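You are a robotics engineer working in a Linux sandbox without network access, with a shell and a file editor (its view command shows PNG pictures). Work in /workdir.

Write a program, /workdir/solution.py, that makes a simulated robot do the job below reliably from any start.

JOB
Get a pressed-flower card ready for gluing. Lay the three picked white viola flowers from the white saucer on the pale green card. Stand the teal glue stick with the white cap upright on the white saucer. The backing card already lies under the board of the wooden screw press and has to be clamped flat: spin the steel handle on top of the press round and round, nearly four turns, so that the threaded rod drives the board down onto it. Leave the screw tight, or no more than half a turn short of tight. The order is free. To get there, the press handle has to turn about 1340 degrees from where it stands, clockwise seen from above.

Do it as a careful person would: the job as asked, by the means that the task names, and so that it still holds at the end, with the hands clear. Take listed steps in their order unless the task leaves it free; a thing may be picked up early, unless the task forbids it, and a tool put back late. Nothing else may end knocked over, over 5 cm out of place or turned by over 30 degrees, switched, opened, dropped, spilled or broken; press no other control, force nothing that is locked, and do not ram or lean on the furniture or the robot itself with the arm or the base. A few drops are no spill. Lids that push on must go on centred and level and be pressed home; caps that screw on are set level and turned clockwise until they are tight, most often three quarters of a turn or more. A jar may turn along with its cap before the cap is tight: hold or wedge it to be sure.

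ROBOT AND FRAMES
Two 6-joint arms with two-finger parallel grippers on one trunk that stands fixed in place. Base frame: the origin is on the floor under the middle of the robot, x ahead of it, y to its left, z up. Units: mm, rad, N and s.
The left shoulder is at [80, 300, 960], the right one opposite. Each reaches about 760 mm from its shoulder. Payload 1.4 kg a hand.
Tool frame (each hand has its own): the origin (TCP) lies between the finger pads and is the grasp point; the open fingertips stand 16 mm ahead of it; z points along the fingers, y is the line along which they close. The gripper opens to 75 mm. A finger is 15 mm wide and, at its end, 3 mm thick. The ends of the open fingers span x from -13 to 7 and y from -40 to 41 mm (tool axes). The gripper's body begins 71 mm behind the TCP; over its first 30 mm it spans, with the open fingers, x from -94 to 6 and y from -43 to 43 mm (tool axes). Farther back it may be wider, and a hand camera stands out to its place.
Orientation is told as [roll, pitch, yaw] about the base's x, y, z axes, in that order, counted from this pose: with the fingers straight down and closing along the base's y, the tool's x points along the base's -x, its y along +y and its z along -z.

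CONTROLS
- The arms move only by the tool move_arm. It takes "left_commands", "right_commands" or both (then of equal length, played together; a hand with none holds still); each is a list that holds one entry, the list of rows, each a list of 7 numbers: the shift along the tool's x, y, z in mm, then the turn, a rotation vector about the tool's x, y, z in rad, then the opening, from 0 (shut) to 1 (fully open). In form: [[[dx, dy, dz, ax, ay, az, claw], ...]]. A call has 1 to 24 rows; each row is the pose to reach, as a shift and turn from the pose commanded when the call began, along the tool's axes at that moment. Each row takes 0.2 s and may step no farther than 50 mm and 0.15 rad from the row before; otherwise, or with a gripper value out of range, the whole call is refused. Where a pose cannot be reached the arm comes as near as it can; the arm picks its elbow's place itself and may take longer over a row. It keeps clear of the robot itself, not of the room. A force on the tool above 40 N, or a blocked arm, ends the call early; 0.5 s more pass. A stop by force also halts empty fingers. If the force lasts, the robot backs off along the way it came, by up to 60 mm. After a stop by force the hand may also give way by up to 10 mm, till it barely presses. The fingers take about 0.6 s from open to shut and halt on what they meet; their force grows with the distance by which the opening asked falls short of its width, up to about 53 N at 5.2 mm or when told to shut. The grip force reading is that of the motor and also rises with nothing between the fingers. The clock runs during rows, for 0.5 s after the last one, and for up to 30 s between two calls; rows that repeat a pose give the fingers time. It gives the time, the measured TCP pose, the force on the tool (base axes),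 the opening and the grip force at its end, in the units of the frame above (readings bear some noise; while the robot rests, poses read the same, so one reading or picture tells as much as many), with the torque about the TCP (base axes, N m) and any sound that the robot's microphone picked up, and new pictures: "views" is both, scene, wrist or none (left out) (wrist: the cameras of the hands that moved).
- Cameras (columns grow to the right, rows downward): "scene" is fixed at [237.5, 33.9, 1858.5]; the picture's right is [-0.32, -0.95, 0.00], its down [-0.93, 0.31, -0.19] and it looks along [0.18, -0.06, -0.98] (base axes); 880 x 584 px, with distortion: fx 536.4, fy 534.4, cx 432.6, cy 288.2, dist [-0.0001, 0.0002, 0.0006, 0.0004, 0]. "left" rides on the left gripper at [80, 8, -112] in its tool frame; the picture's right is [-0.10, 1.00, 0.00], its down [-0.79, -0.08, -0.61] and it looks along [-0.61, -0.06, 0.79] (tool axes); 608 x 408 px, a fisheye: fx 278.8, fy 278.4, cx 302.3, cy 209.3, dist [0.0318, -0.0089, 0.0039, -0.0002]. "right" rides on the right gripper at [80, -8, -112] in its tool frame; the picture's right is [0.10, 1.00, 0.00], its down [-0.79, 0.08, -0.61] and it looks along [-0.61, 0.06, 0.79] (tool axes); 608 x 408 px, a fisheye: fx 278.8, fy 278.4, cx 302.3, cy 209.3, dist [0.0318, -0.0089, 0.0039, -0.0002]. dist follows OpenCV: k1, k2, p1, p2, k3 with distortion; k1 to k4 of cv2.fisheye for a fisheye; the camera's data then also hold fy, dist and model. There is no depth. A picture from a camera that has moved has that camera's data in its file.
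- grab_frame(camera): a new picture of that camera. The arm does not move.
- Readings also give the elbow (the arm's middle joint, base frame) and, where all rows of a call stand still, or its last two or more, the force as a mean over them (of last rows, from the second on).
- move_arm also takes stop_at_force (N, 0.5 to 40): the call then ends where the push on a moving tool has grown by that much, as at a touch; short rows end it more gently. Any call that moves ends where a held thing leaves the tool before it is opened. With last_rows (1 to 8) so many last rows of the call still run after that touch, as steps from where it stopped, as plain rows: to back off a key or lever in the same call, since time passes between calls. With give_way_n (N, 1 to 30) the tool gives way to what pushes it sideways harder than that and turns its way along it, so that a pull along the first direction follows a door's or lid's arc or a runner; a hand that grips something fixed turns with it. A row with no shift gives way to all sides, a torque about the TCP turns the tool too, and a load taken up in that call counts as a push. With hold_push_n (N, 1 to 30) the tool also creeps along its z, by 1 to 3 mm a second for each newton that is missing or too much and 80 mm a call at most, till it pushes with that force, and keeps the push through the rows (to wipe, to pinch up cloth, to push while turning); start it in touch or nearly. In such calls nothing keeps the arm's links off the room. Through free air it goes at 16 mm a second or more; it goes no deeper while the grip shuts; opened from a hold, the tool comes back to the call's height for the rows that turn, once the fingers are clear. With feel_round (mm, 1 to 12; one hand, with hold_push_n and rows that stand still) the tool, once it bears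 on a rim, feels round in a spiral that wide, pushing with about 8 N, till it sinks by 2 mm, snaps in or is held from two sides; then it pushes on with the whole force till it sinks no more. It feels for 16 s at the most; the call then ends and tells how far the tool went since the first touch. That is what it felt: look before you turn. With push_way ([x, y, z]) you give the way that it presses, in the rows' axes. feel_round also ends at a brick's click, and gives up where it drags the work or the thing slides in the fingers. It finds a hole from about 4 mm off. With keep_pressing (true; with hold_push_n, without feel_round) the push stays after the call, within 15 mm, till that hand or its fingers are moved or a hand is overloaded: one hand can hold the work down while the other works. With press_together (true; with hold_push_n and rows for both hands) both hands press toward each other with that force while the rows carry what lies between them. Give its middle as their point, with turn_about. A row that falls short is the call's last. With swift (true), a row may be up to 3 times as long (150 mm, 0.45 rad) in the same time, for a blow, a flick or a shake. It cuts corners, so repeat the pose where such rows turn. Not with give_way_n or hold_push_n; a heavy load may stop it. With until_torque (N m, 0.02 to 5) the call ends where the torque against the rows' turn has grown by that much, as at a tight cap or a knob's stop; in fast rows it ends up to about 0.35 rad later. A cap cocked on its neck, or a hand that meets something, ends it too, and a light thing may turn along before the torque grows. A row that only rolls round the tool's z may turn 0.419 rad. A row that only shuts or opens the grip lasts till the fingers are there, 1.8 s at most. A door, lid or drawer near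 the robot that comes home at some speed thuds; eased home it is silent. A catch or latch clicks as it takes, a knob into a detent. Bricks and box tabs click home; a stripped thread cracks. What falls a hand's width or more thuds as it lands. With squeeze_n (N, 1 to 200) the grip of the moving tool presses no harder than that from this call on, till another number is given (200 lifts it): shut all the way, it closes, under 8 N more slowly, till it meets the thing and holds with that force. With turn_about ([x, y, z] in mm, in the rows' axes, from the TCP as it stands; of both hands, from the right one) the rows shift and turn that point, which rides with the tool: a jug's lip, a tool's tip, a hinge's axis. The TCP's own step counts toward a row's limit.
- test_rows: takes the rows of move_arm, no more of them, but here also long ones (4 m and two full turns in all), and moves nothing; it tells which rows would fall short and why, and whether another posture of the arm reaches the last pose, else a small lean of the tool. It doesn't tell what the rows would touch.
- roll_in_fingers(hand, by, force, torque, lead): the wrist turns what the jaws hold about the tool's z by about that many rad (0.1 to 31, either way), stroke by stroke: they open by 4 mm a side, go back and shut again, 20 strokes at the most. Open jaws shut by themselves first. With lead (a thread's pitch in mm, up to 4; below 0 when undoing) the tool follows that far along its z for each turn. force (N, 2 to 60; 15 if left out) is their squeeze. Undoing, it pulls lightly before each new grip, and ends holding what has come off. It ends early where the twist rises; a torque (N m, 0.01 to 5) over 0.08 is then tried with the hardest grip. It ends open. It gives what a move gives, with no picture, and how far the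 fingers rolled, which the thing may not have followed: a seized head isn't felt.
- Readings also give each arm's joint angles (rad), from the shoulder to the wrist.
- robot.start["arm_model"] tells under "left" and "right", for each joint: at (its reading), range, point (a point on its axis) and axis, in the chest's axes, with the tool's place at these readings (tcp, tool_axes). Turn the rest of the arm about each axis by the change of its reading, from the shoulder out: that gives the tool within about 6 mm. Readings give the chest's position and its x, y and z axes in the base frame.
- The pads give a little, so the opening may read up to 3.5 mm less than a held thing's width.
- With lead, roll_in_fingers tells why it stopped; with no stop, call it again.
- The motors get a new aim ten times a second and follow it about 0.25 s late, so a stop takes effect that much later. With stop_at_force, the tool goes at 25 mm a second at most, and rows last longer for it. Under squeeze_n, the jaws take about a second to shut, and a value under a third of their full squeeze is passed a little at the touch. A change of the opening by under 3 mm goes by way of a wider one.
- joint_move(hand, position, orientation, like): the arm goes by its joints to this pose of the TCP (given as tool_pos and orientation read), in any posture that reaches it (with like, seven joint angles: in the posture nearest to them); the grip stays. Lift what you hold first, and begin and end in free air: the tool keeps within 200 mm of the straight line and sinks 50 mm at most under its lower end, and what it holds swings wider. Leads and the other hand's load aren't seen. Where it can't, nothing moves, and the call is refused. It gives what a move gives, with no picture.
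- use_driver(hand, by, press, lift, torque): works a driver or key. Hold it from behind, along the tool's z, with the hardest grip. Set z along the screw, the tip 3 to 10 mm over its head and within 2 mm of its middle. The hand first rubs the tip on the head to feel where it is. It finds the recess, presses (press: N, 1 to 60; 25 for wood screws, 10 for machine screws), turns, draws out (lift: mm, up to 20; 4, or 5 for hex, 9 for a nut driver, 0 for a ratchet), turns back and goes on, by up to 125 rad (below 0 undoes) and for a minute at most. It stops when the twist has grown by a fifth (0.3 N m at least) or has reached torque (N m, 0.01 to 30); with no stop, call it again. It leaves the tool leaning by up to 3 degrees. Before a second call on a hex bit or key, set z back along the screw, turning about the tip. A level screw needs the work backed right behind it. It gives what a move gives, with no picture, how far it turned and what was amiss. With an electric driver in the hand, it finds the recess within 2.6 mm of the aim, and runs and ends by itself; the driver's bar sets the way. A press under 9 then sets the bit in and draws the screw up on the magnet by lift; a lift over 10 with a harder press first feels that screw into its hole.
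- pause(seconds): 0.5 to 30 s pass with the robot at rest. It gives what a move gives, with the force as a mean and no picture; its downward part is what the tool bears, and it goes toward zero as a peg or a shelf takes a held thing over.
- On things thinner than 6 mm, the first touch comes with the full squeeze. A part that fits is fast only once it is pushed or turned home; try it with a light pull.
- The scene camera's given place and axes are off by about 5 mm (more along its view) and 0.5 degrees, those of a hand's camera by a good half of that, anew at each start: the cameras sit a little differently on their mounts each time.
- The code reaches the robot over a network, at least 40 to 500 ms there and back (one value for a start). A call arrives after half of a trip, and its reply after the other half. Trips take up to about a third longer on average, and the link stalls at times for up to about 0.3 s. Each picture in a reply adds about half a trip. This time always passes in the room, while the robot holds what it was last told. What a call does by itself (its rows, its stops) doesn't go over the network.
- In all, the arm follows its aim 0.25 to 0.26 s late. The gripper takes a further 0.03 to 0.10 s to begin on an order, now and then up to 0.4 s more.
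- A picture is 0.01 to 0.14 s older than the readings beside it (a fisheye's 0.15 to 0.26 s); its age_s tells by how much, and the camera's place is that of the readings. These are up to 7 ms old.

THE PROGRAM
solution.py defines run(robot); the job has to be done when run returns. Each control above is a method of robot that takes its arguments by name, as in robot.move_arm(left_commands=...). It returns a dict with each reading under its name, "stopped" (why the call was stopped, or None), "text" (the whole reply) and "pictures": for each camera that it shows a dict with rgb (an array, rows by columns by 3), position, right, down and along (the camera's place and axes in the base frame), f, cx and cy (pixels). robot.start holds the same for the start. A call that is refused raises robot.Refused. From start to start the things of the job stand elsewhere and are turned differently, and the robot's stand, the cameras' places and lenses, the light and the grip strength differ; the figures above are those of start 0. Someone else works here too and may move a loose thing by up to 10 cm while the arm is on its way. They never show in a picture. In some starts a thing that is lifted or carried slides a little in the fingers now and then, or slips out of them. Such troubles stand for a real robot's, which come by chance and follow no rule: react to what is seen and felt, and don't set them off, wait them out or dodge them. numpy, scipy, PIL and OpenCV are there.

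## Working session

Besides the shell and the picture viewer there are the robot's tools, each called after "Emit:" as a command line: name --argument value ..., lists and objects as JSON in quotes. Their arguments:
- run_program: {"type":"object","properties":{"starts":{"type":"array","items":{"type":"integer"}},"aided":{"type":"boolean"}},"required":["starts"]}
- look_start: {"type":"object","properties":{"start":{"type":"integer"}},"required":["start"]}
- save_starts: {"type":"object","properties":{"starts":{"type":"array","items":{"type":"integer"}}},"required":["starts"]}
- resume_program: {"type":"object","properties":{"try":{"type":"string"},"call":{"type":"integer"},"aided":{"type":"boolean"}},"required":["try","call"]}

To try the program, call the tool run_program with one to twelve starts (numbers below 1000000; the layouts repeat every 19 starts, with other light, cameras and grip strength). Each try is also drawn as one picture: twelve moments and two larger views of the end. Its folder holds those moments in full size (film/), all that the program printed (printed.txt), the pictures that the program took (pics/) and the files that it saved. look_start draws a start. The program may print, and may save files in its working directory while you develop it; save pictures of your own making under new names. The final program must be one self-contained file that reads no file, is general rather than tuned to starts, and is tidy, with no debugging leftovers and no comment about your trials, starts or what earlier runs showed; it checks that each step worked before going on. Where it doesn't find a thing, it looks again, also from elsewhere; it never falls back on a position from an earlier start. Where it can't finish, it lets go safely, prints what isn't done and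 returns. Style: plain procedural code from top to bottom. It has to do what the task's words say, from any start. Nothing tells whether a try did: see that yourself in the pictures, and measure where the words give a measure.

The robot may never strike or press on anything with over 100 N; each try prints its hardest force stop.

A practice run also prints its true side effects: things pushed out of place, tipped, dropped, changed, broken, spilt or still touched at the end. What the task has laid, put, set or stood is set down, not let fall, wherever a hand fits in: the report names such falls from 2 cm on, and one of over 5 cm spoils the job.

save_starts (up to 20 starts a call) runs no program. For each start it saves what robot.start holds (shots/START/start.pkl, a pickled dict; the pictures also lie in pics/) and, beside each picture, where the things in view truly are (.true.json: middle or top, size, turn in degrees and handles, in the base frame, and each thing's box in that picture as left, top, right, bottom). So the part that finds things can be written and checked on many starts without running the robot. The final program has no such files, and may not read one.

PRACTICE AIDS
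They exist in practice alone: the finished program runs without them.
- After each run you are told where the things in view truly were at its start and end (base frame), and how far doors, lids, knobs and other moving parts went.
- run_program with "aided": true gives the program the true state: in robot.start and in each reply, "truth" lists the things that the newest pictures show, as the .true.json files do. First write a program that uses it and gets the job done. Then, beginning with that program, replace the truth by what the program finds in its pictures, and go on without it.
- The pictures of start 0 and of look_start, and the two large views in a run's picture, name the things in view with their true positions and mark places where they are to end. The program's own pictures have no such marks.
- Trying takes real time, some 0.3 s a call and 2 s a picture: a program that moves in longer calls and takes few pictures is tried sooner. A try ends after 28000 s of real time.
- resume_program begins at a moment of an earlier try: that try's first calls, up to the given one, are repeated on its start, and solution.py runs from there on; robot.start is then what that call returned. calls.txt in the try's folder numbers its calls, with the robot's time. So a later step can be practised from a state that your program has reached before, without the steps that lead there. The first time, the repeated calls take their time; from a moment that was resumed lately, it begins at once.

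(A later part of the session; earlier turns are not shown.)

```bash
cd /workdir/dev && ls -la && cat build.sh && wc -l p*.py && cat p0_head.py p1_see.py
```

```text
total 508
drwxr-xr-x 3 agent agent   4096 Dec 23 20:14 .
drwxr-xr-x 7 agent agent   4096 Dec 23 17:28 ..
-rwxr-xr-x 1 agent agent    280 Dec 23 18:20 build.sh
-rw-r--r-- 1 agent agent  55481 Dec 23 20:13 clean.py
-rw-r--r-- 1 agent agent   1516 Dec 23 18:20 dbg.py
-rw-r--r-- 1 agent agent   1308 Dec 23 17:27 e1.py
-rw-r--r-- 1 agent agent   2034 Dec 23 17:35 e2.py
-rw-r--r-- 1 agent agent   1150 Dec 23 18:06 e3.py
-rw-r--r-- 1 agent agent     43 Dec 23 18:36 e4.py
-rw-r--r-- 1 agent agent    842 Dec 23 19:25 e5.py
-rw-r--r-- 1 agent agent   1128 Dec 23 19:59 e6.py
-rw-r--r-- 1 agent agent 204098 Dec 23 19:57 errs.pkl
-rw-r--r-- 1 agent agent   2841 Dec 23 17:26 geo.py
-rw-r--r-- 1 agent agent    726 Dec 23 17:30 mont.py
-rw-r--r-- 1 agent agent   2193 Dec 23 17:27 mot.py
drwxr-xr-x 3 agent agent   4096 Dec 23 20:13 old
-rw-r--r-- 1 agent agent   3043 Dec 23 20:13 p0_head.py
-rw-r--r-- 1 agent agent  20594 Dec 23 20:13 p1_see.py
-rw-r--r-- 1 agent agent   9598 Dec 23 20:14 p2_move.py
-rw-r--r-- 1 agent agent  17183 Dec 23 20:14 p3_table.py
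-rw-r--r-- 1 agent agent   4223 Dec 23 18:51 p4_press.py
-rw-r--r-- 1 agent agent   1212 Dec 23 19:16 p5_run.py
-rw-r--r-- 1 agent agent   2823 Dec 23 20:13 p9_debug.py
-rwxr-xr-x 1 agent agent    595 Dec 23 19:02 summ.sh
-rw-r--r-- 1 agent agent   2892 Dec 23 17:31 t1.py
-rw-r--r-- 1 agent agent   2756 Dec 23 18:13 t10.py
-rw-r--r-- 1 agent agent    735 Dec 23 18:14 t11.py
-rw-r--r-- 1 agent agent   1378 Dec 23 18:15 t12.py
-rw-r--r-- 1 agent agent   1628 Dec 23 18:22 t13.py
-rw-r--r-- 1 agent agent   1108 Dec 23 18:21 t14.py
-rw-r--r-- 1 agent agent   1351 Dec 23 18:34 t15.py
-rw-r--r-- 1 agent agent   1051 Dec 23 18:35 t16.py
-rw-r--r-- 1 agent agent    801 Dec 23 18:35 t17.py
-rw-r--r-- 1 agent agent   3294 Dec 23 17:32 t2.py
-rw-r--r-- 1 agent agent   1359 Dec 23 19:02 t20.py
-rw-r--r-- 1 agent agent   1285 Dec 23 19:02 t21.py
-rw-r--r-- 1 agent agent   1370 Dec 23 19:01 t22.py
-rw-r--r-- 1 agent agent   1119 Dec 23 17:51 t3.py
-rw-r--r-- 1 agent agent    705 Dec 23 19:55 t30.py
-rw-r--r-- 1 agent agent   1327 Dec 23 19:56 t31.py
-rw-r--r-- 1 agent agent    713 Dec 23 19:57 t32.py
-rw-r--r-- 1 agent agent   1463 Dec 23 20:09 t33.py
-rw-r--r-- 1 agent agent    930 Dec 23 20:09 t34.py
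-rw-r--r-- 1 agent agent    990 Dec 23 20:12 t35.py
-rw-r--r-- 1 agent agent   1068 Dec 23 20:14 t36.py
-rw-r--r-- 1 agent agent   1268 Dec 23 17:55 t4.py
-rw-r--r-- 1 agent agent   1469 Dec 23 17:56 t5.py
-rw-r--r-- 1 agent agent   1208 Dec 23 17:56 t6.py
-rw-r--r-- 1 agent agent   1325 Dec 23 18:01 t7.py
-rw-r--r-- 1 agent agent   1877 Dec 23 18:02 t8.py
-rw-r--r-- 1 agent agent    898 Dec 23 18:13 t9.py
-rw-r--r-- 1 agent agent   1577 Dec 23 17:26 tri.py
-rw-r--r-- 1 agent agent    795 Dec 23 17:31 util.py
#!/bin/bash
cd /workdir/dev
cat p0_head.py p1_see.py p2_move.py p3_table.py p4_press.py p5_run.py > clean.py
if [ "$1" = clean ]; then cp clean.py ../solution.py; else cat clean.py p9_debug.py $1 > ../solution.py; fi
python3 -m pyflakes clean.py 2>/dev/null; wc -l ../solution.py
   86 p0_head.py
  408 p1_see.py
  216 p2_move.py
  365 p3_table.py
   83 p4_press.py
   33 p5_run.py
   53 p9_debug.py
 1244 total
"""Get a pressed-flower card ready for gluing.

The left hand lays the three violas on the green card and stands the glue stick on the saucer.
The right hand turns the press handle, half a turn a stroke. Lengths are in mm, angles in rad.
"""
import cv2
import numpy as np
from scipy import ndimage
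from scipy.optimize import least_squares
from scipy.spatial.transform import Rotation

# Sizes of the things. Heights count from the table top.
TABLE = 760.0
SAUCER_RADIUS, SAUCER_RIM, SAUCER_WELL, SAUCER_FLOOR = 74.5, 19.0, 33.0, 6.0
CARD_HALF, CARD_TOP = np.array([74.0, 52.5]), 1.0
FLOWER_RADIUS, FLOWER_EYE = 15.5, 4.0
STICK_RADIUS, STICK_LENGTH, STICK_LABEL = 12.0, 95.0, (12.0, 62.0)
PRESS_BOXES = np.array([[[-139, -89, 0], [139, 89, 20]],
                        [[-124, -26, 150], [124, 26, 178]],
                        [[93, -24, 20], [114, 24, 150]],
                        [[-114, -24, 20], [-93, 24, 150]]], float)
BAR_HALF, BAR_START, KNOB_ARM, KNOB_SPAN = 76.0, 250.0, 68.0, (5.0, 46.0)
THREAD_LEAD = 10.0
TURN_ASKED = np.radians(1340)

# The spread of a camera's error in height and tilt: fixed, on a hand, and on a hand once measured.
SCENE_DOUBT, HAND_DOUBT, SMALL_DOUBT = (1.0, 0.001), (5.0, 0.07), (1.5, 0.015)

UP = np.array([0.0, 0.0, 1.0])
FINGERS_DOWN = np.diag([-1.0, 1.0, -1.0])
TIPS, FROM_WRIST = np.array([1.0, 0.0, 16.0]), np.array([44.0, 0.0, 210.0])
UPPER_ARM, FOREARM = 264.0, 252.2
TRUNK_HALF, TRUNK_TOP = (158.0, 500.0), 120.0
NO_ROOM = -10.0
TRAVEL_HEIGHT, SEARCH_HEIGHT = 125.0, 175.0
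FLOWER_OPENING, STICK_OPENING, STICK_GRIP = 47.0, 62.0, 44.0
FLOWER_LEANS, STICK_SWINGS = (0.15, 0.3, 0.45, 0.6, 0.75), np.radians(np.arange(-90, 91, 15))
STROKE_RADIUS, STROKE_END, STROKE_RUN_UP = 58.0, np.radians(150), np.radians(45)


# ---------------------------------------------------------------- geometry

def norm(v):
    return np.linalg.norm(v, axis=-1)


def unit(v):
    return v / (norm(v)[..., None] + 1e-12)


def wrap(angle):
    return (angle + np.pi) % (2 * np.pi) - np.pi


def turn(vector):
    return Rotation.from_rotvec(vector).as_matrix()


def turn_of(axes):
    return Rotation.from_matrix(axes).as_rotvec()


def level(angle):
    """Horizontal unit vectors at these angles."""
    return np.stack([np.cos(angle), np.sin(angle), np.zeros_like(angle)], -1)


def bearing(v):
    return np.arctan2(v[..., 1], v[..., 0])


def at_height(xy, height):
    return np.array([xy[0], xy[1], TABLE + height])


def aim(heading, lean):
    """Tool axes with the fingers leaning from straight down toward a heading, closing level."""
    return turn(heading * UP) @ turn([0, -lean, 0]) @ FINGERS_DOWN


def between(start, end, share):
    """A pose on the way from one pose to another. The heading never swings round by the robot's side."""
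    swing = (wrap(bearing(end[1][:, 1]) - np.pi / 2) - wrap(bearing(start[1][:, 1]) - np.pi / 2)) * UP
    rest = turn_of((turn(swing) @ start[1]).T @ end[1])
    return start[0] + share * (end[0] - start[0]), turn(share * swing) @ start[1] @ turn(share * rest)


# ---------------------------------------------------------------- cameras

def camera_of(picture):
    """A picture's camera model and its colours, taken relative to the picture's usual tone."""
    u, _, vt = np.linalg.svd(np.array([picture["right"], picture["down"], picture["along"]], float).T)
    tone = np.log(cv2.GaussianBlur(picture["rgb"].astype(np.float32), (0, 0), 0.7) + 12)
    some = tone[::4, ::4].reshape(-1, 3)
    some = some[some[:, 1] > np.percentile(some[:, 1], 55)]
    r, g, b = np.moveaxis(tone - np.median(some, 0).astype(np.float32), 2, 0)
    black = (np.maximum(r, g) < -0.75) & (np.abs(r - b) < 0.22)
    position = np.array(picture["position"], float)
    return dict(position=position, axes=u @ vt, pivot=position, lever=np.zeros(3),
                focus=np.array([picture["f"], picture.get("fy", picture["f"])]),
                centre=np.array([picture["cx"], picture["cy"]]),
                dist=np.array(picture.get("dist", np.zeros(5)), float),
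                fisheye=picture.get("model") == "fisheye",
                red=r, white=b, warm=r - b, teal=np.minimum(g, b) - r, yellow=np.minimum(r, g) - b,
                green=np.clip(np.minimum(1.5 * (g - r) + 0.04, g - 0.5 * (r + b)), 0.02, 0.16), black=black,
                clear=1.0 - cv2.dilate(black.astype(np.float32), np.ones((3, 3))))


def effect(error, lever):
    """The lift and the tilt that an error in height (error[0]) and tilt (error[1:]) gives at the end of a lever."""
    return (error[0] + error[1] * lever[1] - error[2] * lever[0]) * UP, turn([error[1], error[2], 0.0])


def corrected(cam, error):
    """The camera where it is if its carrier has this error."""
    lift, tilt = effect(error, cam["lever"])
    pivot = cam["pivot"] + lift
    return dict(cam, pivot=pivot, axes=tilt @ cam["axes"],
                position=pivot + tilt @ (cam["position"] - cam["pivot"]))


def lens(cam, t2):
    k = cam["dist"]
    if cam["fisheye"]:
        return 1 + t2 * (k[0] + t2 * (k[1] + t2 * (k[2] + t2 * k[3])))
    return 1 + t2 * (k[0] + t2 * (k[1] + t2 * k[4]))


def project(cam, points):
    q = (points - cam["position"]) @ cam["axes"]
    r = norm(q[..., :2]) + 1e-9
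    t = np.arctan2(r, q[..., 2]) if cam["fisheye"] else r / np.maximum(q[..., 2], 1.0)
    t = np.minimum(t, 1.6)
    return q[..., :2] * (t * lens(cam, t * t) / r)[..., None] * cam["focus"] + cam["centre"]


def rays(cam, pixels):
    q = (pixels - cam["centre"]) / cam["focus"]
    t = d = norm(q)
    for _ in range(6):
        t = d / lens(cam, t * t)
    t = (t if cam["fisheye"] else np.arctan(t))[..., None]
    return np.concatenate([unit(q) * np.sin(t), np.cos(t)], -1) @ cam["axes"].T


def on_level(cam, pixels, height):
    """Where the pixels' rays meet the level at this height over the table."""
    way = rays(cam, pixels)
    return cam["position"] + way * ((TABLE + height - cam["position"][2]) / np.minimum(way[..., 2], -1e-3))[..., None]


def sample(image, pixels):
    return ndimage.map_coordinates(image, [pixels[..., 1], pixels[..., 0]], order=1, cval=0.0)


def plan_view(cam, colour, around, reach, height, step):
    """A colour map laid out on a level grid: the grid's points, the values and where they are seen."""
    line = np.arange(-reach, reach + step, step)
    grid = at_height(around, height) + np.stack([*np.meshgrid(line, line), np.zeros((len(line),) * 2)], -1)
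    pixels = project(cam, grid)
    return grid, sample(cam[colour], pixels).astype(np.float32), sample(cam["clear"], pixels) > 0.9


def silhouette(cam, bodies, shrink=1):
    """A mask of the picture that convex bodies, given by points, cover."""
    mask = np.zeros([n // shrink for n in cam["white"].shape], np.uint8)
    for points in bodies:
        hull = cv2.convexHull((project(cam, points) * 16 / shrink).astype(np.int32))
        cv2.fillConvexPoly(mask, hull, 1, cv2.LINE_8, 4)
    return mask > 0


def fit_outline(cam, colour, outline, pose, widths, contrast, doubt, error=(0.0, 0.0, 0.0)):
    """Fit a thing's pose and the camera's error to the edges where a colour falls off outward.

    outline(pose) gives points on the thing's edges, points a little farther along these edges
    and points a little outside. doubt is the spread of the camera's error: height and tilt.
    """
    count = len(pose)
    x = np.r_[pose, error]
    prior = np.array([doubt[0], doubt[1], doubt[1]])
    for width in widths:
        view = corrected(cam, x[count:])
        here, ahead, outside = (project(view, p) for p in outline(x[:count]))
        across = unit(ahead - here)[:, ::-1] * [1, -1]
        across *= np.sign(np.sum(across * (outside - here), 1))[:, None]
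        steps = np.arange(-width - 1.5, width + 1.51, 0.25)
        probes = here[:, None] + across[:, None] * steps[:, None]
        values, clear = sample(cam[colour], probes), sample(cam["clear"], probes) > 0.9
        fall = (values[:, :-10] - values[:, 10:]) * (clear[:, :-10] & clear[:, 10:])
        steps = steps[5:-5]
        best = np.argmax(fall * (1 - 0.4 * (steps / width) ** 2), 1)
        peak = fall[np.arange(len(best)), best]
        weight = np.clip(fall - 0.6 * peak[:, None], 0, None) * (np.abs(steps - steps[best][:, None]) < 2)
        edge = here + across * (np.sum(weight * steps, 1) / (weight.sum(1) + 1e-9))[:, None]
        seen = clear.all(1) & (norm(outside - here) > 0)
        found = seen & (peak > contrast)
        if found.sum() < 15:
            return None

        def misfit(y, found=found, edge=edge, across=across, scale=max(0.5, width / 4)):
            model = project(corrected(cam, y[count:]), outline(y[:count])[0])
            return np.r_[np.arctan(np.sum((model - edge) * across, 1)[found] / scale), y[count:] / prior]

        result = least_squares(misfit, x, x_scale="jac", max_nfev=15)
        x = result.x
    good = np.sum(np.abs(result.fun[:-3]) < 1.1)
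    return dict(pose=x[:count], error=x[count:], share=good / seen.sum(), extent=good / len(seen))


# ---------------------------------------------------------------- finding the things

def saucer_outline(pose):
    angles = np.linspace(0, 2 * np.pi, 120, endpoint=False)
    middle = at_height(pose, SAUCER_RIM)
    return (middle + SAUCER_RADIUS * level(angles), middle + SAUCER_RADIUS * level(angles + 0.01),
            middle + (SAUCER_RADIUS + 2) * level(angles))


def find_saucer(cam, around, reach, doubt):
    """The saucer is a round of the right size that is whiter than what surrounds it."""
    step = 3.0
    grid, white, seen = plan_view(cam, "white", around, reach + 100, SAUCER_RIM, step)
    white = np.where(seen, cv2.GaussianBlur(white, (0, 0), 0.7), np.nan)
    rim, size = int(100 / step), len(white)

    def shifted(offset):
        column, row = rim + np.round(offset[:2] / step).astype(int)
        return white[row:row + size - 2 * rim, column:column + size - 2 * rim]

    scores = []
    for radius in SAUCER_RADIUS * np.array([0.88, 0.94, 1.0, 1.06, 1.12] if doubt[1] > 0.04 else [1.0]):
        scores.append(sum(np.nan_to_num(np.clip(shifted((radius - 7) * way) - shifted((radius + 6) * way), -0.2, 0.12))
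                          for way in level(np.linspace(0, 2 * np.pi, 40, endpoint=False))))
    score = np.max(scores, 0)
    for _ in range(3):
        row, column = np.unravel_index(np.argmax(cv2.GaussianBlur(score, (0, 0), 1)), score.shape)
        fit = fit_outline(cam, "white", saucer_outline, grid[row + rim, column + rim, :2],
                          (14, 7, 3, 2) if cam["fisheye"] else (5, 3, 2), 0.04, doubt)
        if fit and fit["share"] > 0.7 and fit["extent"] > 0.35:
            return fit
        cv2.circle(score, (int(column), int(row)), 10, -9.0, -1)
    return None


def card_point(pose, local):
    return at_height(pose, CARD_TOP) + local[..., :1] * level(pose[2]) + local[..., 1:] * level(pose[2] + np.pi / 2)


def card_outline(pose):
    line = np.linspace(-0.92, 0.92, 24)
    sides = [(side * np.eye(2)[axis], np.eye(2)[1 - axis]) for axis in (0, 1) for side in (-1, 1)]
    edge = np.concatenate([(out + line[:, None] * along) * CARD_HALF for out, along in sides])
    out, along = np.repeat(np.array(sides), len(line), 0).transpose(1, 0, 2)
    return card_point(pose, edge), card_point(pose, edge + along), card_point(pose, edge + 2 * out)


def find_card(cam, around, reach, doubt):
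    """The card is a pale green oblong of the right size."""
    step = 3.0
    grid, green, seen = plan_view(cam, "green", around, reach + 100, CARD_TOP, step)
    pale = sample(cam["white"], project(cam, grid)) > -0.75
    vote = (np.clip((green - 0.055) / 0.03, -0.6, 1) * (seen & pale)).astype(np.float32)
    line = np.arange(-32, 33) * step
    offsets = np.stack([*np.meshgrid(line, line), np.zeros((len(line),) * 2)], -1)
    best = (0.0, None)
    for yaw in np.radians(np.arange(0, 180, 5)):
        excess = np.maximum(np.abs(offsets @ level(yaw)) - CARD_HALF[0],
                            np.abs(offsets @ level(yaw + np.pi / 2)) - CARD_HALF[1])
        score = cv2.filter2D(vote, -1, ((excess < 0) - 1.0 * (np.abs(excess - 6) < 6)).astype(np.float32),
                             borderType=cv2.BORDER_CONSTANT)
        spot = np.unravel_index(np.argmax(score), score.shape)
        if score[spot] > best[0]:
            best = (score[spot], np.r_[grid[spot][:2], yaw])
    if best[0] * step ** 2 < 1.2 * np.prod(CARD_HALF):
        return None
    fit = fit_outline(cam, "green", card_outline, best[1], (14, 7, 3, 2.5) if cam["fisheye"] else (5, 3, 2.5), 0.03, doubt)
    return fit if fit and fit["share"] > (0.75 if cam["fisheye"] else 0.45) and fit["extent"] > 0.3 else None


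def press_point(pose, local):
    return at_height(pose, 0.0) + local @ turn(pose[2] * UP).T


def box_edges(box, spacing=12.0):
    """Points along a box's edges, each with the edge's direction and the normals of its two faces."""
    found = []
    for axis in range(3):
        first, second = (axis + 1) % 3, (axis + 2) % 3
        for side1, side2 in ((0, 0), (0, 1), (1, 0), (1, 1)):
            for t in np.arange(box[0, axis] + spacing / 2, box[1, axis], spacing):
                point = np.zeros(3)
                point[[axis, first, second]] = t, box[side1, first], box[side2, second]
                found.append([point, np.eye(3)[axis], (2 * side1 - 1) * np.eye(3)[first], (2 * side2 - 1) * np.eye(3)[second]])
    return np.array(found)


def press_outline(cam, pose):
    """The outline function for those edges of the press that stand free as this camera sees it."""
    eye = (cam["position"] - at_height(pose, 0.0)) @ turn(pose[2] * UP)
    point, along, face1, face2 = np.concatenate([box_edges(box) for box in PRESS_BOXES]).transpose(1, 0, 2)
    free = np.sum((eye - point) * face1, 1) * np.sum((eye - point) * face2, 1) < 0
    outside = point + 3 * (face1 + face2)
    board_room = np.array([[[-85, -75, 21], [85, 75, 80]]], float)
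    for low, high in np.concatenate([PRESS_BOXES, board_room]):
        cuts = np.sort(np.array([low - eye, high - eye])[:, None] / (outside - eye + 1e-9), 0)
        free &= cuts[0].max(1) > cuts[1].min(1)
    return lambda p: [press_point(p, q[free]) for q in (point, point + along, outside)]


def with_brown(cam):
    return dict(cam, brown=np.minimum(cam["warm"], 0.25 - cam["white"] * 0.4))


def press_cover(cam):
    """A function that tells how well the press at some pose, seen with some error, covers the dark brown."""
    vote = (np.clip((with_brown(cam)["brown"] - 0.33) / 0.1, -0.8, 1.0) * cam["clear"])[::2, ::2]
    corners = [np.array(np.meshgrid(*box.T)).reshape(3, -1).T for box in PRESS_BOXES]

    def cover(pose, error=(0.0, 0.0, 0.0)):
        mask = silhouette(corrected(cam, error), [press_point(pose, c) for c in corners], 2)
        return vote[:mask.shape[0], :mask.shape[1]][mask].sum()

    return cover


def fit_press(cam, pose, doubt, error=(0.0, 0.0, 0.0)):
    cam = with_brown(cam)
    fit = dict(pose=pose, error=error)
    for widths in ((8, 5), (3, 2)):
        outline = press_outline(corrected(cam, fit["error"]), fit["pose"])
        fit = fit_outline(cam, "brown", outline, fit["pose"], widths, 0.08, doubt, fit["error"])
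        if not fit:
            return None
    return fit if fit["share"] > 0.5 else None


def find_press(cam, doubt):
    """The press is the largest dark brown thing; its shape gives its place and turn."""
    brown = cv2.morphologyEx(((cam["warm"] > 0.3) & (cam["white"] < -0.8)).astype(np.uint8), cv2.MORPH_OPEN, np.ones((3, 3)))
    count, _, stats, middles = cv2.connectedComponentsWithStats(brown)
    cover, tried = press_cover(cam), []
    for blob in 1 + np.argsort(-stats[1:count, cv2.CC_STAT_AREA])[:2]:
        spot = on_level(cam, middles[blob], 70.0)
        pose = max((np.r_[spot[:2], yaw] for yaw in np.radians(np.arange(0, 180, 10))), key=cover)
        tried.append(climb(cover, pose, np.array([24.0, 24.0, 0.16]), 4))
    return fit_press(cam, max(tried, key=cover), doubt) if tried else None


def refind_press(cam, pose, doubt):
    """Find the press from close by, where it is roughly known and the camera's tilt is not."""
    cover = press_cover(cam)
    x = climb(lambda x: cover(x[:3], np.r_[0, x[3:]]), np.r_[pose, 0, 0], np.array([12.0, 12.0, 0.05, 0.04, 0.04]), 3)
    return fit_press(cam, x[:3], doubt, np.r_[0, x[3:]])


def climb(score, x, steps, halvings):
    """Pattern search for the highest score."""
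    best = score(x)
    for _ in range(halvings):
        for _ in range(12):
            value, y = max(((score(x + d), x + d) for d in np.r_[np.diag(steps), -np.diag(steps)]), key=lambda t: t[0])
            if value <= best:
                break
            best, x = value, y
        steps = steps / 2
    return x


def find_knob(cam, press, bar_height):
    """The bearing of the handle's wooden knob from the screw, or None."""
    angles = np.radians(np.arange(0, 360, 1.0))
    feet = at_height(press, bar_height) + KNOB_ARM * level(angles)
    side = level(bearing(feet - cam["position"]) + np.pi / 2)
    brown = with_brown(cam)["brown"]

    def tone(spots):
        points = np.array([feet + s * side + z * UP for s, z in spots])
        pixels = project(cam, points)
        clear = sample(cam["clear"], pixels)
        return np.sum(np.clip(sample(brown, pixels), 0, 0.45) * clear, 0) / (clear.sum(0) + 1.0)

    low, high = KNOB_SPAN
    inside = tone([(s, z) for s in np.linspace(-8, 8, 5) for z in np.linspace(low + 6, high - 3, 8)])
    around = tone([(s, z) for s in (-14, 14) for z in np.linspace(low + 4, high, 6)]
                  + [(s, z) for s in (-5, 0, 5) for z in (low - 5, low - 8, high + 6, high + 9)])
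    score = ndimage.gaussian_filter1d(inside - around, 2, mode="wrap")
    return angles[np.argmax(score)] if score.max() > 0.15 else None


def find_flowers(cam, height_at):
    """A flower is a small bright yellow eye amid white petals. height_at tells what it lies on."""
    yellow = cam["yellow"]
    peaks = (yellow == cv2.dilate(yellow, np.ones((7, 7)))) & (yellow > 0.15)
    ring = level(np.linspace(0, 2 * np.pi, 16, endpoint=False))
    found = []
    for row, column in np.argwhere(peaks & (cam["red"] > -0.75)):
        pixel = np.array([column, row], float)
        eye = on_level(cam, pixel, FLOWER_EYE + 3)
        if norm(eye - cam["position"]) > (420 if cam["fisheye"] else 2000):
            continue
        height = height_at(eye) + FLOWER_EYE
        eye = on_level(cam, pixel, height)
        petals = project(cam, eye + np.concatenate([7 * ring, 10 * ring]))
        petals = petals[sample(cam["clear"], petals) > 0.9]
        if len(petals) < 16:
            continue
        tint, red = sample(yellow, petals), np.median(sample(cam["red"], petals))
        rise = yellow[row, column] - np.median(tint)
        if (np.percentile(tint, 70) > 0.05 or np.percentile(sample(cam["warm"], petals), 60) > 0.07 or red < -0.8
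                or rise < (0.35 if cam["fisheye"] else 0.12) or cam["red"][row, column] < red - 0.22):
            continue
        near = project(cam, eye + np.concatenate([r * ring for r in (0.7, 1.5, 2.3, 3.1)]))
        weight = np.clip(sample(yellow, near) - np.median(tint) - 0.4 * rise, 1e-6, None) * np.repeat([1, 2, 3, 4], 16)
        eye = on_level(cam, weight @ near / weight.sum(), height)
        if all(norm(eye - other) > 12 for other in found):
            found.append(eye)
    return found


def label_match(cam, patch, foot, axis):
    """How well the label of a stick with this foot and axis fits a teal patch, from 0 to 1."""
    teal, filled = patch
    side = unit(np.cross(axis, cam["position"] - foot))
    angles = np.linspace(0, np.pi, 11)[:, None]
    arc = (STICK_RADIUS - 1) * (np.cos(angles) * side + np.sin(angles) * np.cross(side, axis))
    edge = foot + np.r_[STICK_LABEL[0] * axis + arc, STICK_LABEL[1] * axis + arc[::-1]]
    model = cv2.fillPoly(np.zeros(teal.shape, np.uint8), [(project(cam, edge) * 16).astype(np.int32)], 1, cv2.LINE_8, 4) > 0
    return np.count_nonzero(model & filled) / np.count_nonzero(model & (filled | ~cam["black"]) | teal)


def teal_patches(cam):
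    """The largest teal things, each as it is seen and filled in over the lettering."""
    tinted = cv2.morphologyEx(((cam["teal"] > 0.13) & ~cam["black"]).astype(np.uint8), cv2.MORPH_OPEN, np.ones((3, 3)))
    _, numbers = cv2.connectedComponents(cv2.dilate(tinted, np.ones((5, 5))))
    strong = np.bincount(numbers[(tinted > 0) & (cam["teal"] > 0.3)], minlength=1)
    patches = []
    for number in np.argsort(-strong)[:2]:
        if strong[number] > 60:
            teal = tinted * (numbers == number)
            patches.append((teal > 0, cv2.fillConvexPoly(teal, cv2.convexHull(cv2.findNonZero(teal)), 1) > 0))
    return patches


def find_stick(cam, height_at, last_axis):
    """The glue stick's foot and axis, standing or lying, from the shape of its teal label."""
    middle = np.mean(STICK_LABEL)

    def standing(x):
        return at_height(x, height_at(x)), UP

    def lying(x):
        return at_height(x, height_at(x) + STICK_RADIUS) - middle * level(x[2]), level(x[2])

    for patch in teal_patches(cam):
        pixel = np.argwhere(patch[1]).mean(0)[::-1]
        spot = on_level(cam, pixel, middle)
        if norm(spot - cam["position"]) > 450:
            continue
        x = climb(lambda x: label_match(cam, patch, *standing(x)), spot[:2], np.array([8.0, 8.0]), 5)
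        poses = [standing(x)]
        spot = on_level(cam, pixel, STICK_RADIUS + 3)
        x = max((np.r_[spot[:2], yaw] for yaw in np.arange(12) * np.pi / 12), key=lambda x: label_match(cam, patch, *lying(x)))
        x = climb(lambda x: label_match(cam, patch, *lying(x)), x, np.array([6.0, 6.0, 0.12]), 4)
        poses.append(max((lying(x), lying(x + [0, 0, np.pi])), key=lambda pose: cap_contrast(cam, *pose)))
        foot, axis = max(poses, key=lambda pose: label_match(cam, patch, *pose) + 0.07 * abs(pose[1] @ last_axis))
        match = label_match(cam, patch, foot, axis)
        if match > 0.65:
            return dict(foot=foot, axis=axis, match=match)
    return None


def cap_contrast(cam, foot, axis):
    """How clearly the sides of the white cap show where a stick with this foot and axis has them."""
    side = unit(np.cross(axis, cam["position"] - foot))
    along = foot + np.linspace(STICK_LENGTH - 15, STICK_LENGTH - 5, 9)[:, None, None, None] * axis
    pixels = project(cam, along + np.outer([-1, 1], STICK_RADIUS + np.linspace(-6, 6, 13))[..., None] * side)
    profiles = np.median(sample(cam["white"], pixels), 0)
    return np.mean(np.ptp(profiles, axis=1)[(sample(cam["clear"], pixels) > 0.9).all((0, 2))].tolist() or [0.15])


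def mount_error(cam, place, axes):
    """How far the hand's camera sits off its stated place, in the tool's axes, from the open fingertips in its picture."""
    tips = place + np.array([[4.5, -39.5, 14.7], [4.5, 39.5, 14.7]]) @ axes.T
    _, numbers = cv2.connectedComponents(cv2.morphologyEx(cam["black"].astype(np.uint8), cv2.MORPH_OPEN, np.ones((2, 2))))
    fingers = numbers == 1 + np.argmax(np.bincount(numbers[300:, 200:400].ravel(), minlength=2)[1:])
    seen = []
    for column, row in np.round(project(cam, tips)).astype(int) - 20:
        rows, columns = np.nonzero(fingers[row:row + 45, column:column + 40])
        if len(rows) == 0 or rows.min() == 0:
            return np.zeros(3)
        seen.append([column + columns[rows <= rows.min() + 2].mean(), row + rows.min()])
    fit = least_squares(lambda off: np.r_[(project(cam, tips - axes @ off) - seen).ravel(), off / 3], np.zeros(3))
    return fit.x if fit.cost < 6 else np.zeros(3)
```

```bash
cd /workdir/dev && cat p2_move.py
```

```text
# ---------------------------------------------------------------- moving the hands

def hand_of(robot, name):
    """A hand's state. place and axes are what it was last told, error is what its readings lack."""
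    hand = dict(robot=robot, name=name, side=1 if name == "left" else -1, claw=1.0, lost=False,
                error=np.zeros(3), mount=np.zeros(3), shunned=[])
    note(hand, robot.start)
    hand.update(place=hand["read"], axes=hand["read_axes"], unsure=True, home=hand["read"] + 70 * UP)
    return hand


def note(hand, reply):
    name = hand["name"]
    hand.update(read=np.array(reply[name + "_tool_pos"], float), width=reply[name + "_gripper_width"],
                joints=list(reply[name + "_joint angles"]),
                read_axes=Rotation.from_euler("xyz", reply[name + "_orientation"]).as_matrix() @ FINGERS_DOWN)


def tips_at(hand):
    """Where the middle between the fingertips is."""
    lift, tilt = effect(hand["error"], hand["read_axes"] @ FROM_WRIST)
    return hand["read"] + lift + tilt @ hand["read_axes"] @ TIPS


def lag(hand):
    """How far the soft joints leave the hand above its order."""
    return hand["read"][2] - hand["place"][2]


def order_for(hand, tips, axes):
    """The pose to ask for so that the fingertips get to this place with these axes."""
    told = effect(hand["error"], np.zeros(3))[1].T @ axes
    return tips - axes @ TIPS - effect(hand["error"], told @ FROM_WRIST)[0], told


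def settle(hand):
    """Rows count from the last order, which is unsure once a call was cut short. In free air, set it anew."""
    if hand["unsure"]:
        place, axes = within_reach(hand, hand["read"], hand["read_axes"])
        orientation = Rotation.from_matrix(axes @ FINGERS_DOWN).as_euler("xyz")
        try:
            note(hand, hand["robot"].joint_move(hand=hand["name"], position=place.tolist(),
                                                orientation=orientation.tolist(), like=hand["joints"]))
        except hand["robot"].Refused:
            return
        hand.update(place=place, axes=axes, unsure=False)


def send(hand, orders, step=25.0, rest=0, **options):
    """Run through these poses in straight lines. Tells whether the hand got through them all."""
    poses = [(hand["place"], hand["axes"])]
    for end in orders:
        start, end = poses[-1], within_reach(hand, *end)
        angle = 8 * norm(turn_of(start[1].T @ between(start, end, 1 / 8)[1]))
        count = int(np.ceil(max(norm(end[0] - start[0]) / step, angle / 0.12, 1e-6)))
        poses += [between(start, end, (row + 1) / count) for row in range(count)]
    poses = poses[1:] + poses[-1:] * rest
    for first in range(0, len(poses), 24):
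        part = poses[first:first + 24]
        rows = [np.r_[(place - hand["place"]) @ hand["axes"], turn_of(hand["axes"].T @ axes), hand["claw"]].tolist()
                for place, axes in part]
        try:
            reply = hand["robot"].move_arm(**{hand["name"] + "_commands": [rows]}, **options)
        except hand["robot"].Refused:
            return False
        note(hand, reply)
        if reply["stopped"] or "out of reach" in reply["text"]:
            hand.update(place=hand["read"], axes=hand["read_axes"], unsure=True, lost="left the tool" in reply["text"])
            return False
        hand["place"], hand["axes"] = part[-1]
    return True


def move(hand, way, step=25.0):
    """Take the fingertips along a way of places and axes. An end that they don't get to is shunned from then on."""
    arrived = send(hand, [order_for(hand, tips, axes) for tips, axes in way], step) and lag(hand) < 25
    if not arrived and not hand["lost"]:
        hand["shunned"].append(way[-1])
    return arrived


def nudge(hand, shift, step=12.0):
    return send(hand, [(hand["place"] + shift, hand["axes"])], step)


def rise(hand, height, step=25.0):
    """Go straight up till the fingertips are about this high over the table, if they are lower."""
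    for extra in (6.0 + max(lag(hand), 0.0), 0.0, 0.0):
        lack = TABLE + height - tips_at(hand)[2]
        if lack > 4 and not hand["lost"]:
            nudge(hand, (lack + extra) * UP, step)
    return tips_at(hand)[2] > TABLE + height - 8


def over(hand, tips):
    """The place above this one at the height that the hand is told to keep."""
    return np.r_[tips[:2], tips_at(hand)[2] - lag(hand)]


def sink(hand, tips, axes, depth):
    """Come straight down on a place, and go beyond it by this depth at most.

    The last steps are small. They correct the hand sideways, and they end early
    where it lags more than it did in free air, for then it bears on something.
    """
    if not move(hand, [(over(hand, tips), axes), (tips + 16 * UP, axes)], 12):
        return False
    free = 10.0
    while tips_at(hand)[2] > tips[2] - depth:
        miss, before = tips - tips_at(hand), hand["read"][2]
        if not nudge(hand, np.r_[0.6 * miss[:2] * (miss[2] < -5), -4.0 if miss[2] < -11 else -2.5]):
            return False
        if before - hand["read"][2] > 1.2:
            free = lag(hand)
        elif lag(hand) > free + (8.5 if miss[2] < -5 else 3.5):
            return nudge(hand, (lag(hand) - free - 2) * UP)
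    return True


def park(hand, back=0.0):
    rise(hand, hand["home"][2] - TABLE - 20)
    settle(hand)
    move(hand, [(hand["home"] + [-back, 0, 0.3 * back], aim(0.0, 0.0))], 30)


def set_claw(hand, width, squeeze=20):
    hand["claw"] = width / 75.0
    send(hand, [], rest=3, squeeze_n=squeeze)
    hand["lost"] = False


def grip(hand, pose, squeeze, least, most):
    """Shut the fingers. Tells whether they hold a thing of the right width; if not, the pose is shunned."""
    set_claw(hand, 0, squeeze)
    held = least < hand["width"] < most
    if not held:
        hand["shunned"].append(pose)
    return held


def look(hand):
    """A new picture from the hand's camera."""
    reply = hand["robot"].grab_frame(camera=hand["name"])
    cam = camera_of(reply["pictures"][hand["name"]])
    if hand["width"] > 74 and not hand["mount"].any():
        hand["mount"] = mount_error(cam, hand["read"], hand["read_axes"])
    return dict(cam, pivot=hand["read"], lever=hand["read_axes"] @ FROM_WRIST,
                position=cam["position"] + hand["read_axes"] @ hand["mount"])


def overview(robot):
    return camera_of(robot.grab_frame(camera="scene")["pictures"]["scene"])


# ---------------------------------------------------------------- reach and room

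def arm_heading(hand, point):
    return bearing(point[:2] - np.array([60.0, 300.0 * hand["side"]]))


def arm_lines(hand, place, axes):
    """For an order: the arm's level heading, the way of its last link and the line from the shoulder to that link."""
    wrist = place - axes @ [43.8, 0, 166.5]
    out = level(arm_heading(hand, wrist))
    across = np.cross(UP, out)
    link = unit(axes[:, 2] - (axes[:, 2] @ across) * across)
    return out, link, wrist - 73.9 * link - [60.0, 300.0 * hand["side"], 960.0] - 20 * out


def within_reach(hand, place, axes):
    """An order, drawn back toward the shoulder if it would stretch the arm."""
    out, _, span = arm_lines(hand, place, axes)
    allowed = np.sqrt(max((UPPER_ARM + FOREARM - 7) ** 2 - span[2] ** 2, 0.0))
    return place - max(span @ out - allowed, 0.0) * out, axes


def arm_margin(hand, tips, axes):
    """How far a pose stays from the arm's limits, in mm of reach. Below 0 it is out of reach."""
    place, axes = order_for(hand, tips, axes)
    out, link, span = arm_lines(hand, place, axes)
    across, length = np.cross(UP, out), norm(span)
    bend = np.arccos(np.clip((FOREARM ** 2 + length ** 2 - UPPER_ARM ** 2) / (2 * FOREARM * length), -1, 1))
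    pitch = wrap(np.arctan2(link @ out, link[2]) - np.arctan2(span @ out, span[2]) - bend - 0.242)
    sideways = np.cross(np.cross(link, across), axes[:, 2])
    roll = np.arccos(np.clip(unit(sideways) @ axes[:, 1], -1, 1))
    joints = min(1.53 - abs(pitch), 1.3 - abs(np.arcsin(axes[:, 2] @ across)), 2.05 - roll)
    return min(UPPER_ARM + FOREARM - length, length - 200, 100 * joints)


def hand_points(hand, width):
    """Points on the hand, from the middle between its fingertips, in the tool's axes."""
    fingers = [(x, side * y, 16 - 87 * t) for t in (0, 0.07, 0.15, 0.3, 0.45, 0.6, 0.8, 1) for side in (-1, 1)
               for x in np.linspace(6, -4 - 68 * t, 3) for y in (width / 2, width / 2 + 3 + min(30 * t, 25))]
    body = [(x, y, z) for z, back in ((-71, -94), (-100, -94), (-140, -125), (-170, -125), (-200, -125))
            for x in np.linspace(6, back, 6) for y in np.linspace(-44, 44, 5)]
    camera = [np.array([80, 8 * hand["side"], -114]) + 14 * np.array([x, y, z]) for x in (-1, 1) for y in (-1, 1) for z in (-1, 1)]
    stalk = [(x, 4 * hand["side"], -112) for x in (20, 35, 50)]
    return np.array(fingers + body + camera + stalk, float) - TIPS


def block(middle, top, radius=0.0, half=(0.0, 0.0), yaw=0.0):
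    """An upright obstacle: an oblong, widened by a radius, that reaches up to a height."""
    return at_height(middle, top), turn(yaw * UP), np.array(half), radius


def gaps(points, blocks):
    """Each point's distance from the nearest of the obstacles."""
    nearest = np.full(points.shape[:-1], 1000.0)
    for top, axes, half, radius in blocks:
        local = (points - top) @ axes
        beside, above = norm(np.maximum(np.abs(local[..., :2]) - half, 0)) - radius, local[..., 2]
        outside = np.hypot(np.maximum(beside, 0), np.maximum(above, 0))
        nearest = np.minimum(nearest, outside + np.minimum(np.maximum(beside, above), 0))
    return nearest
```

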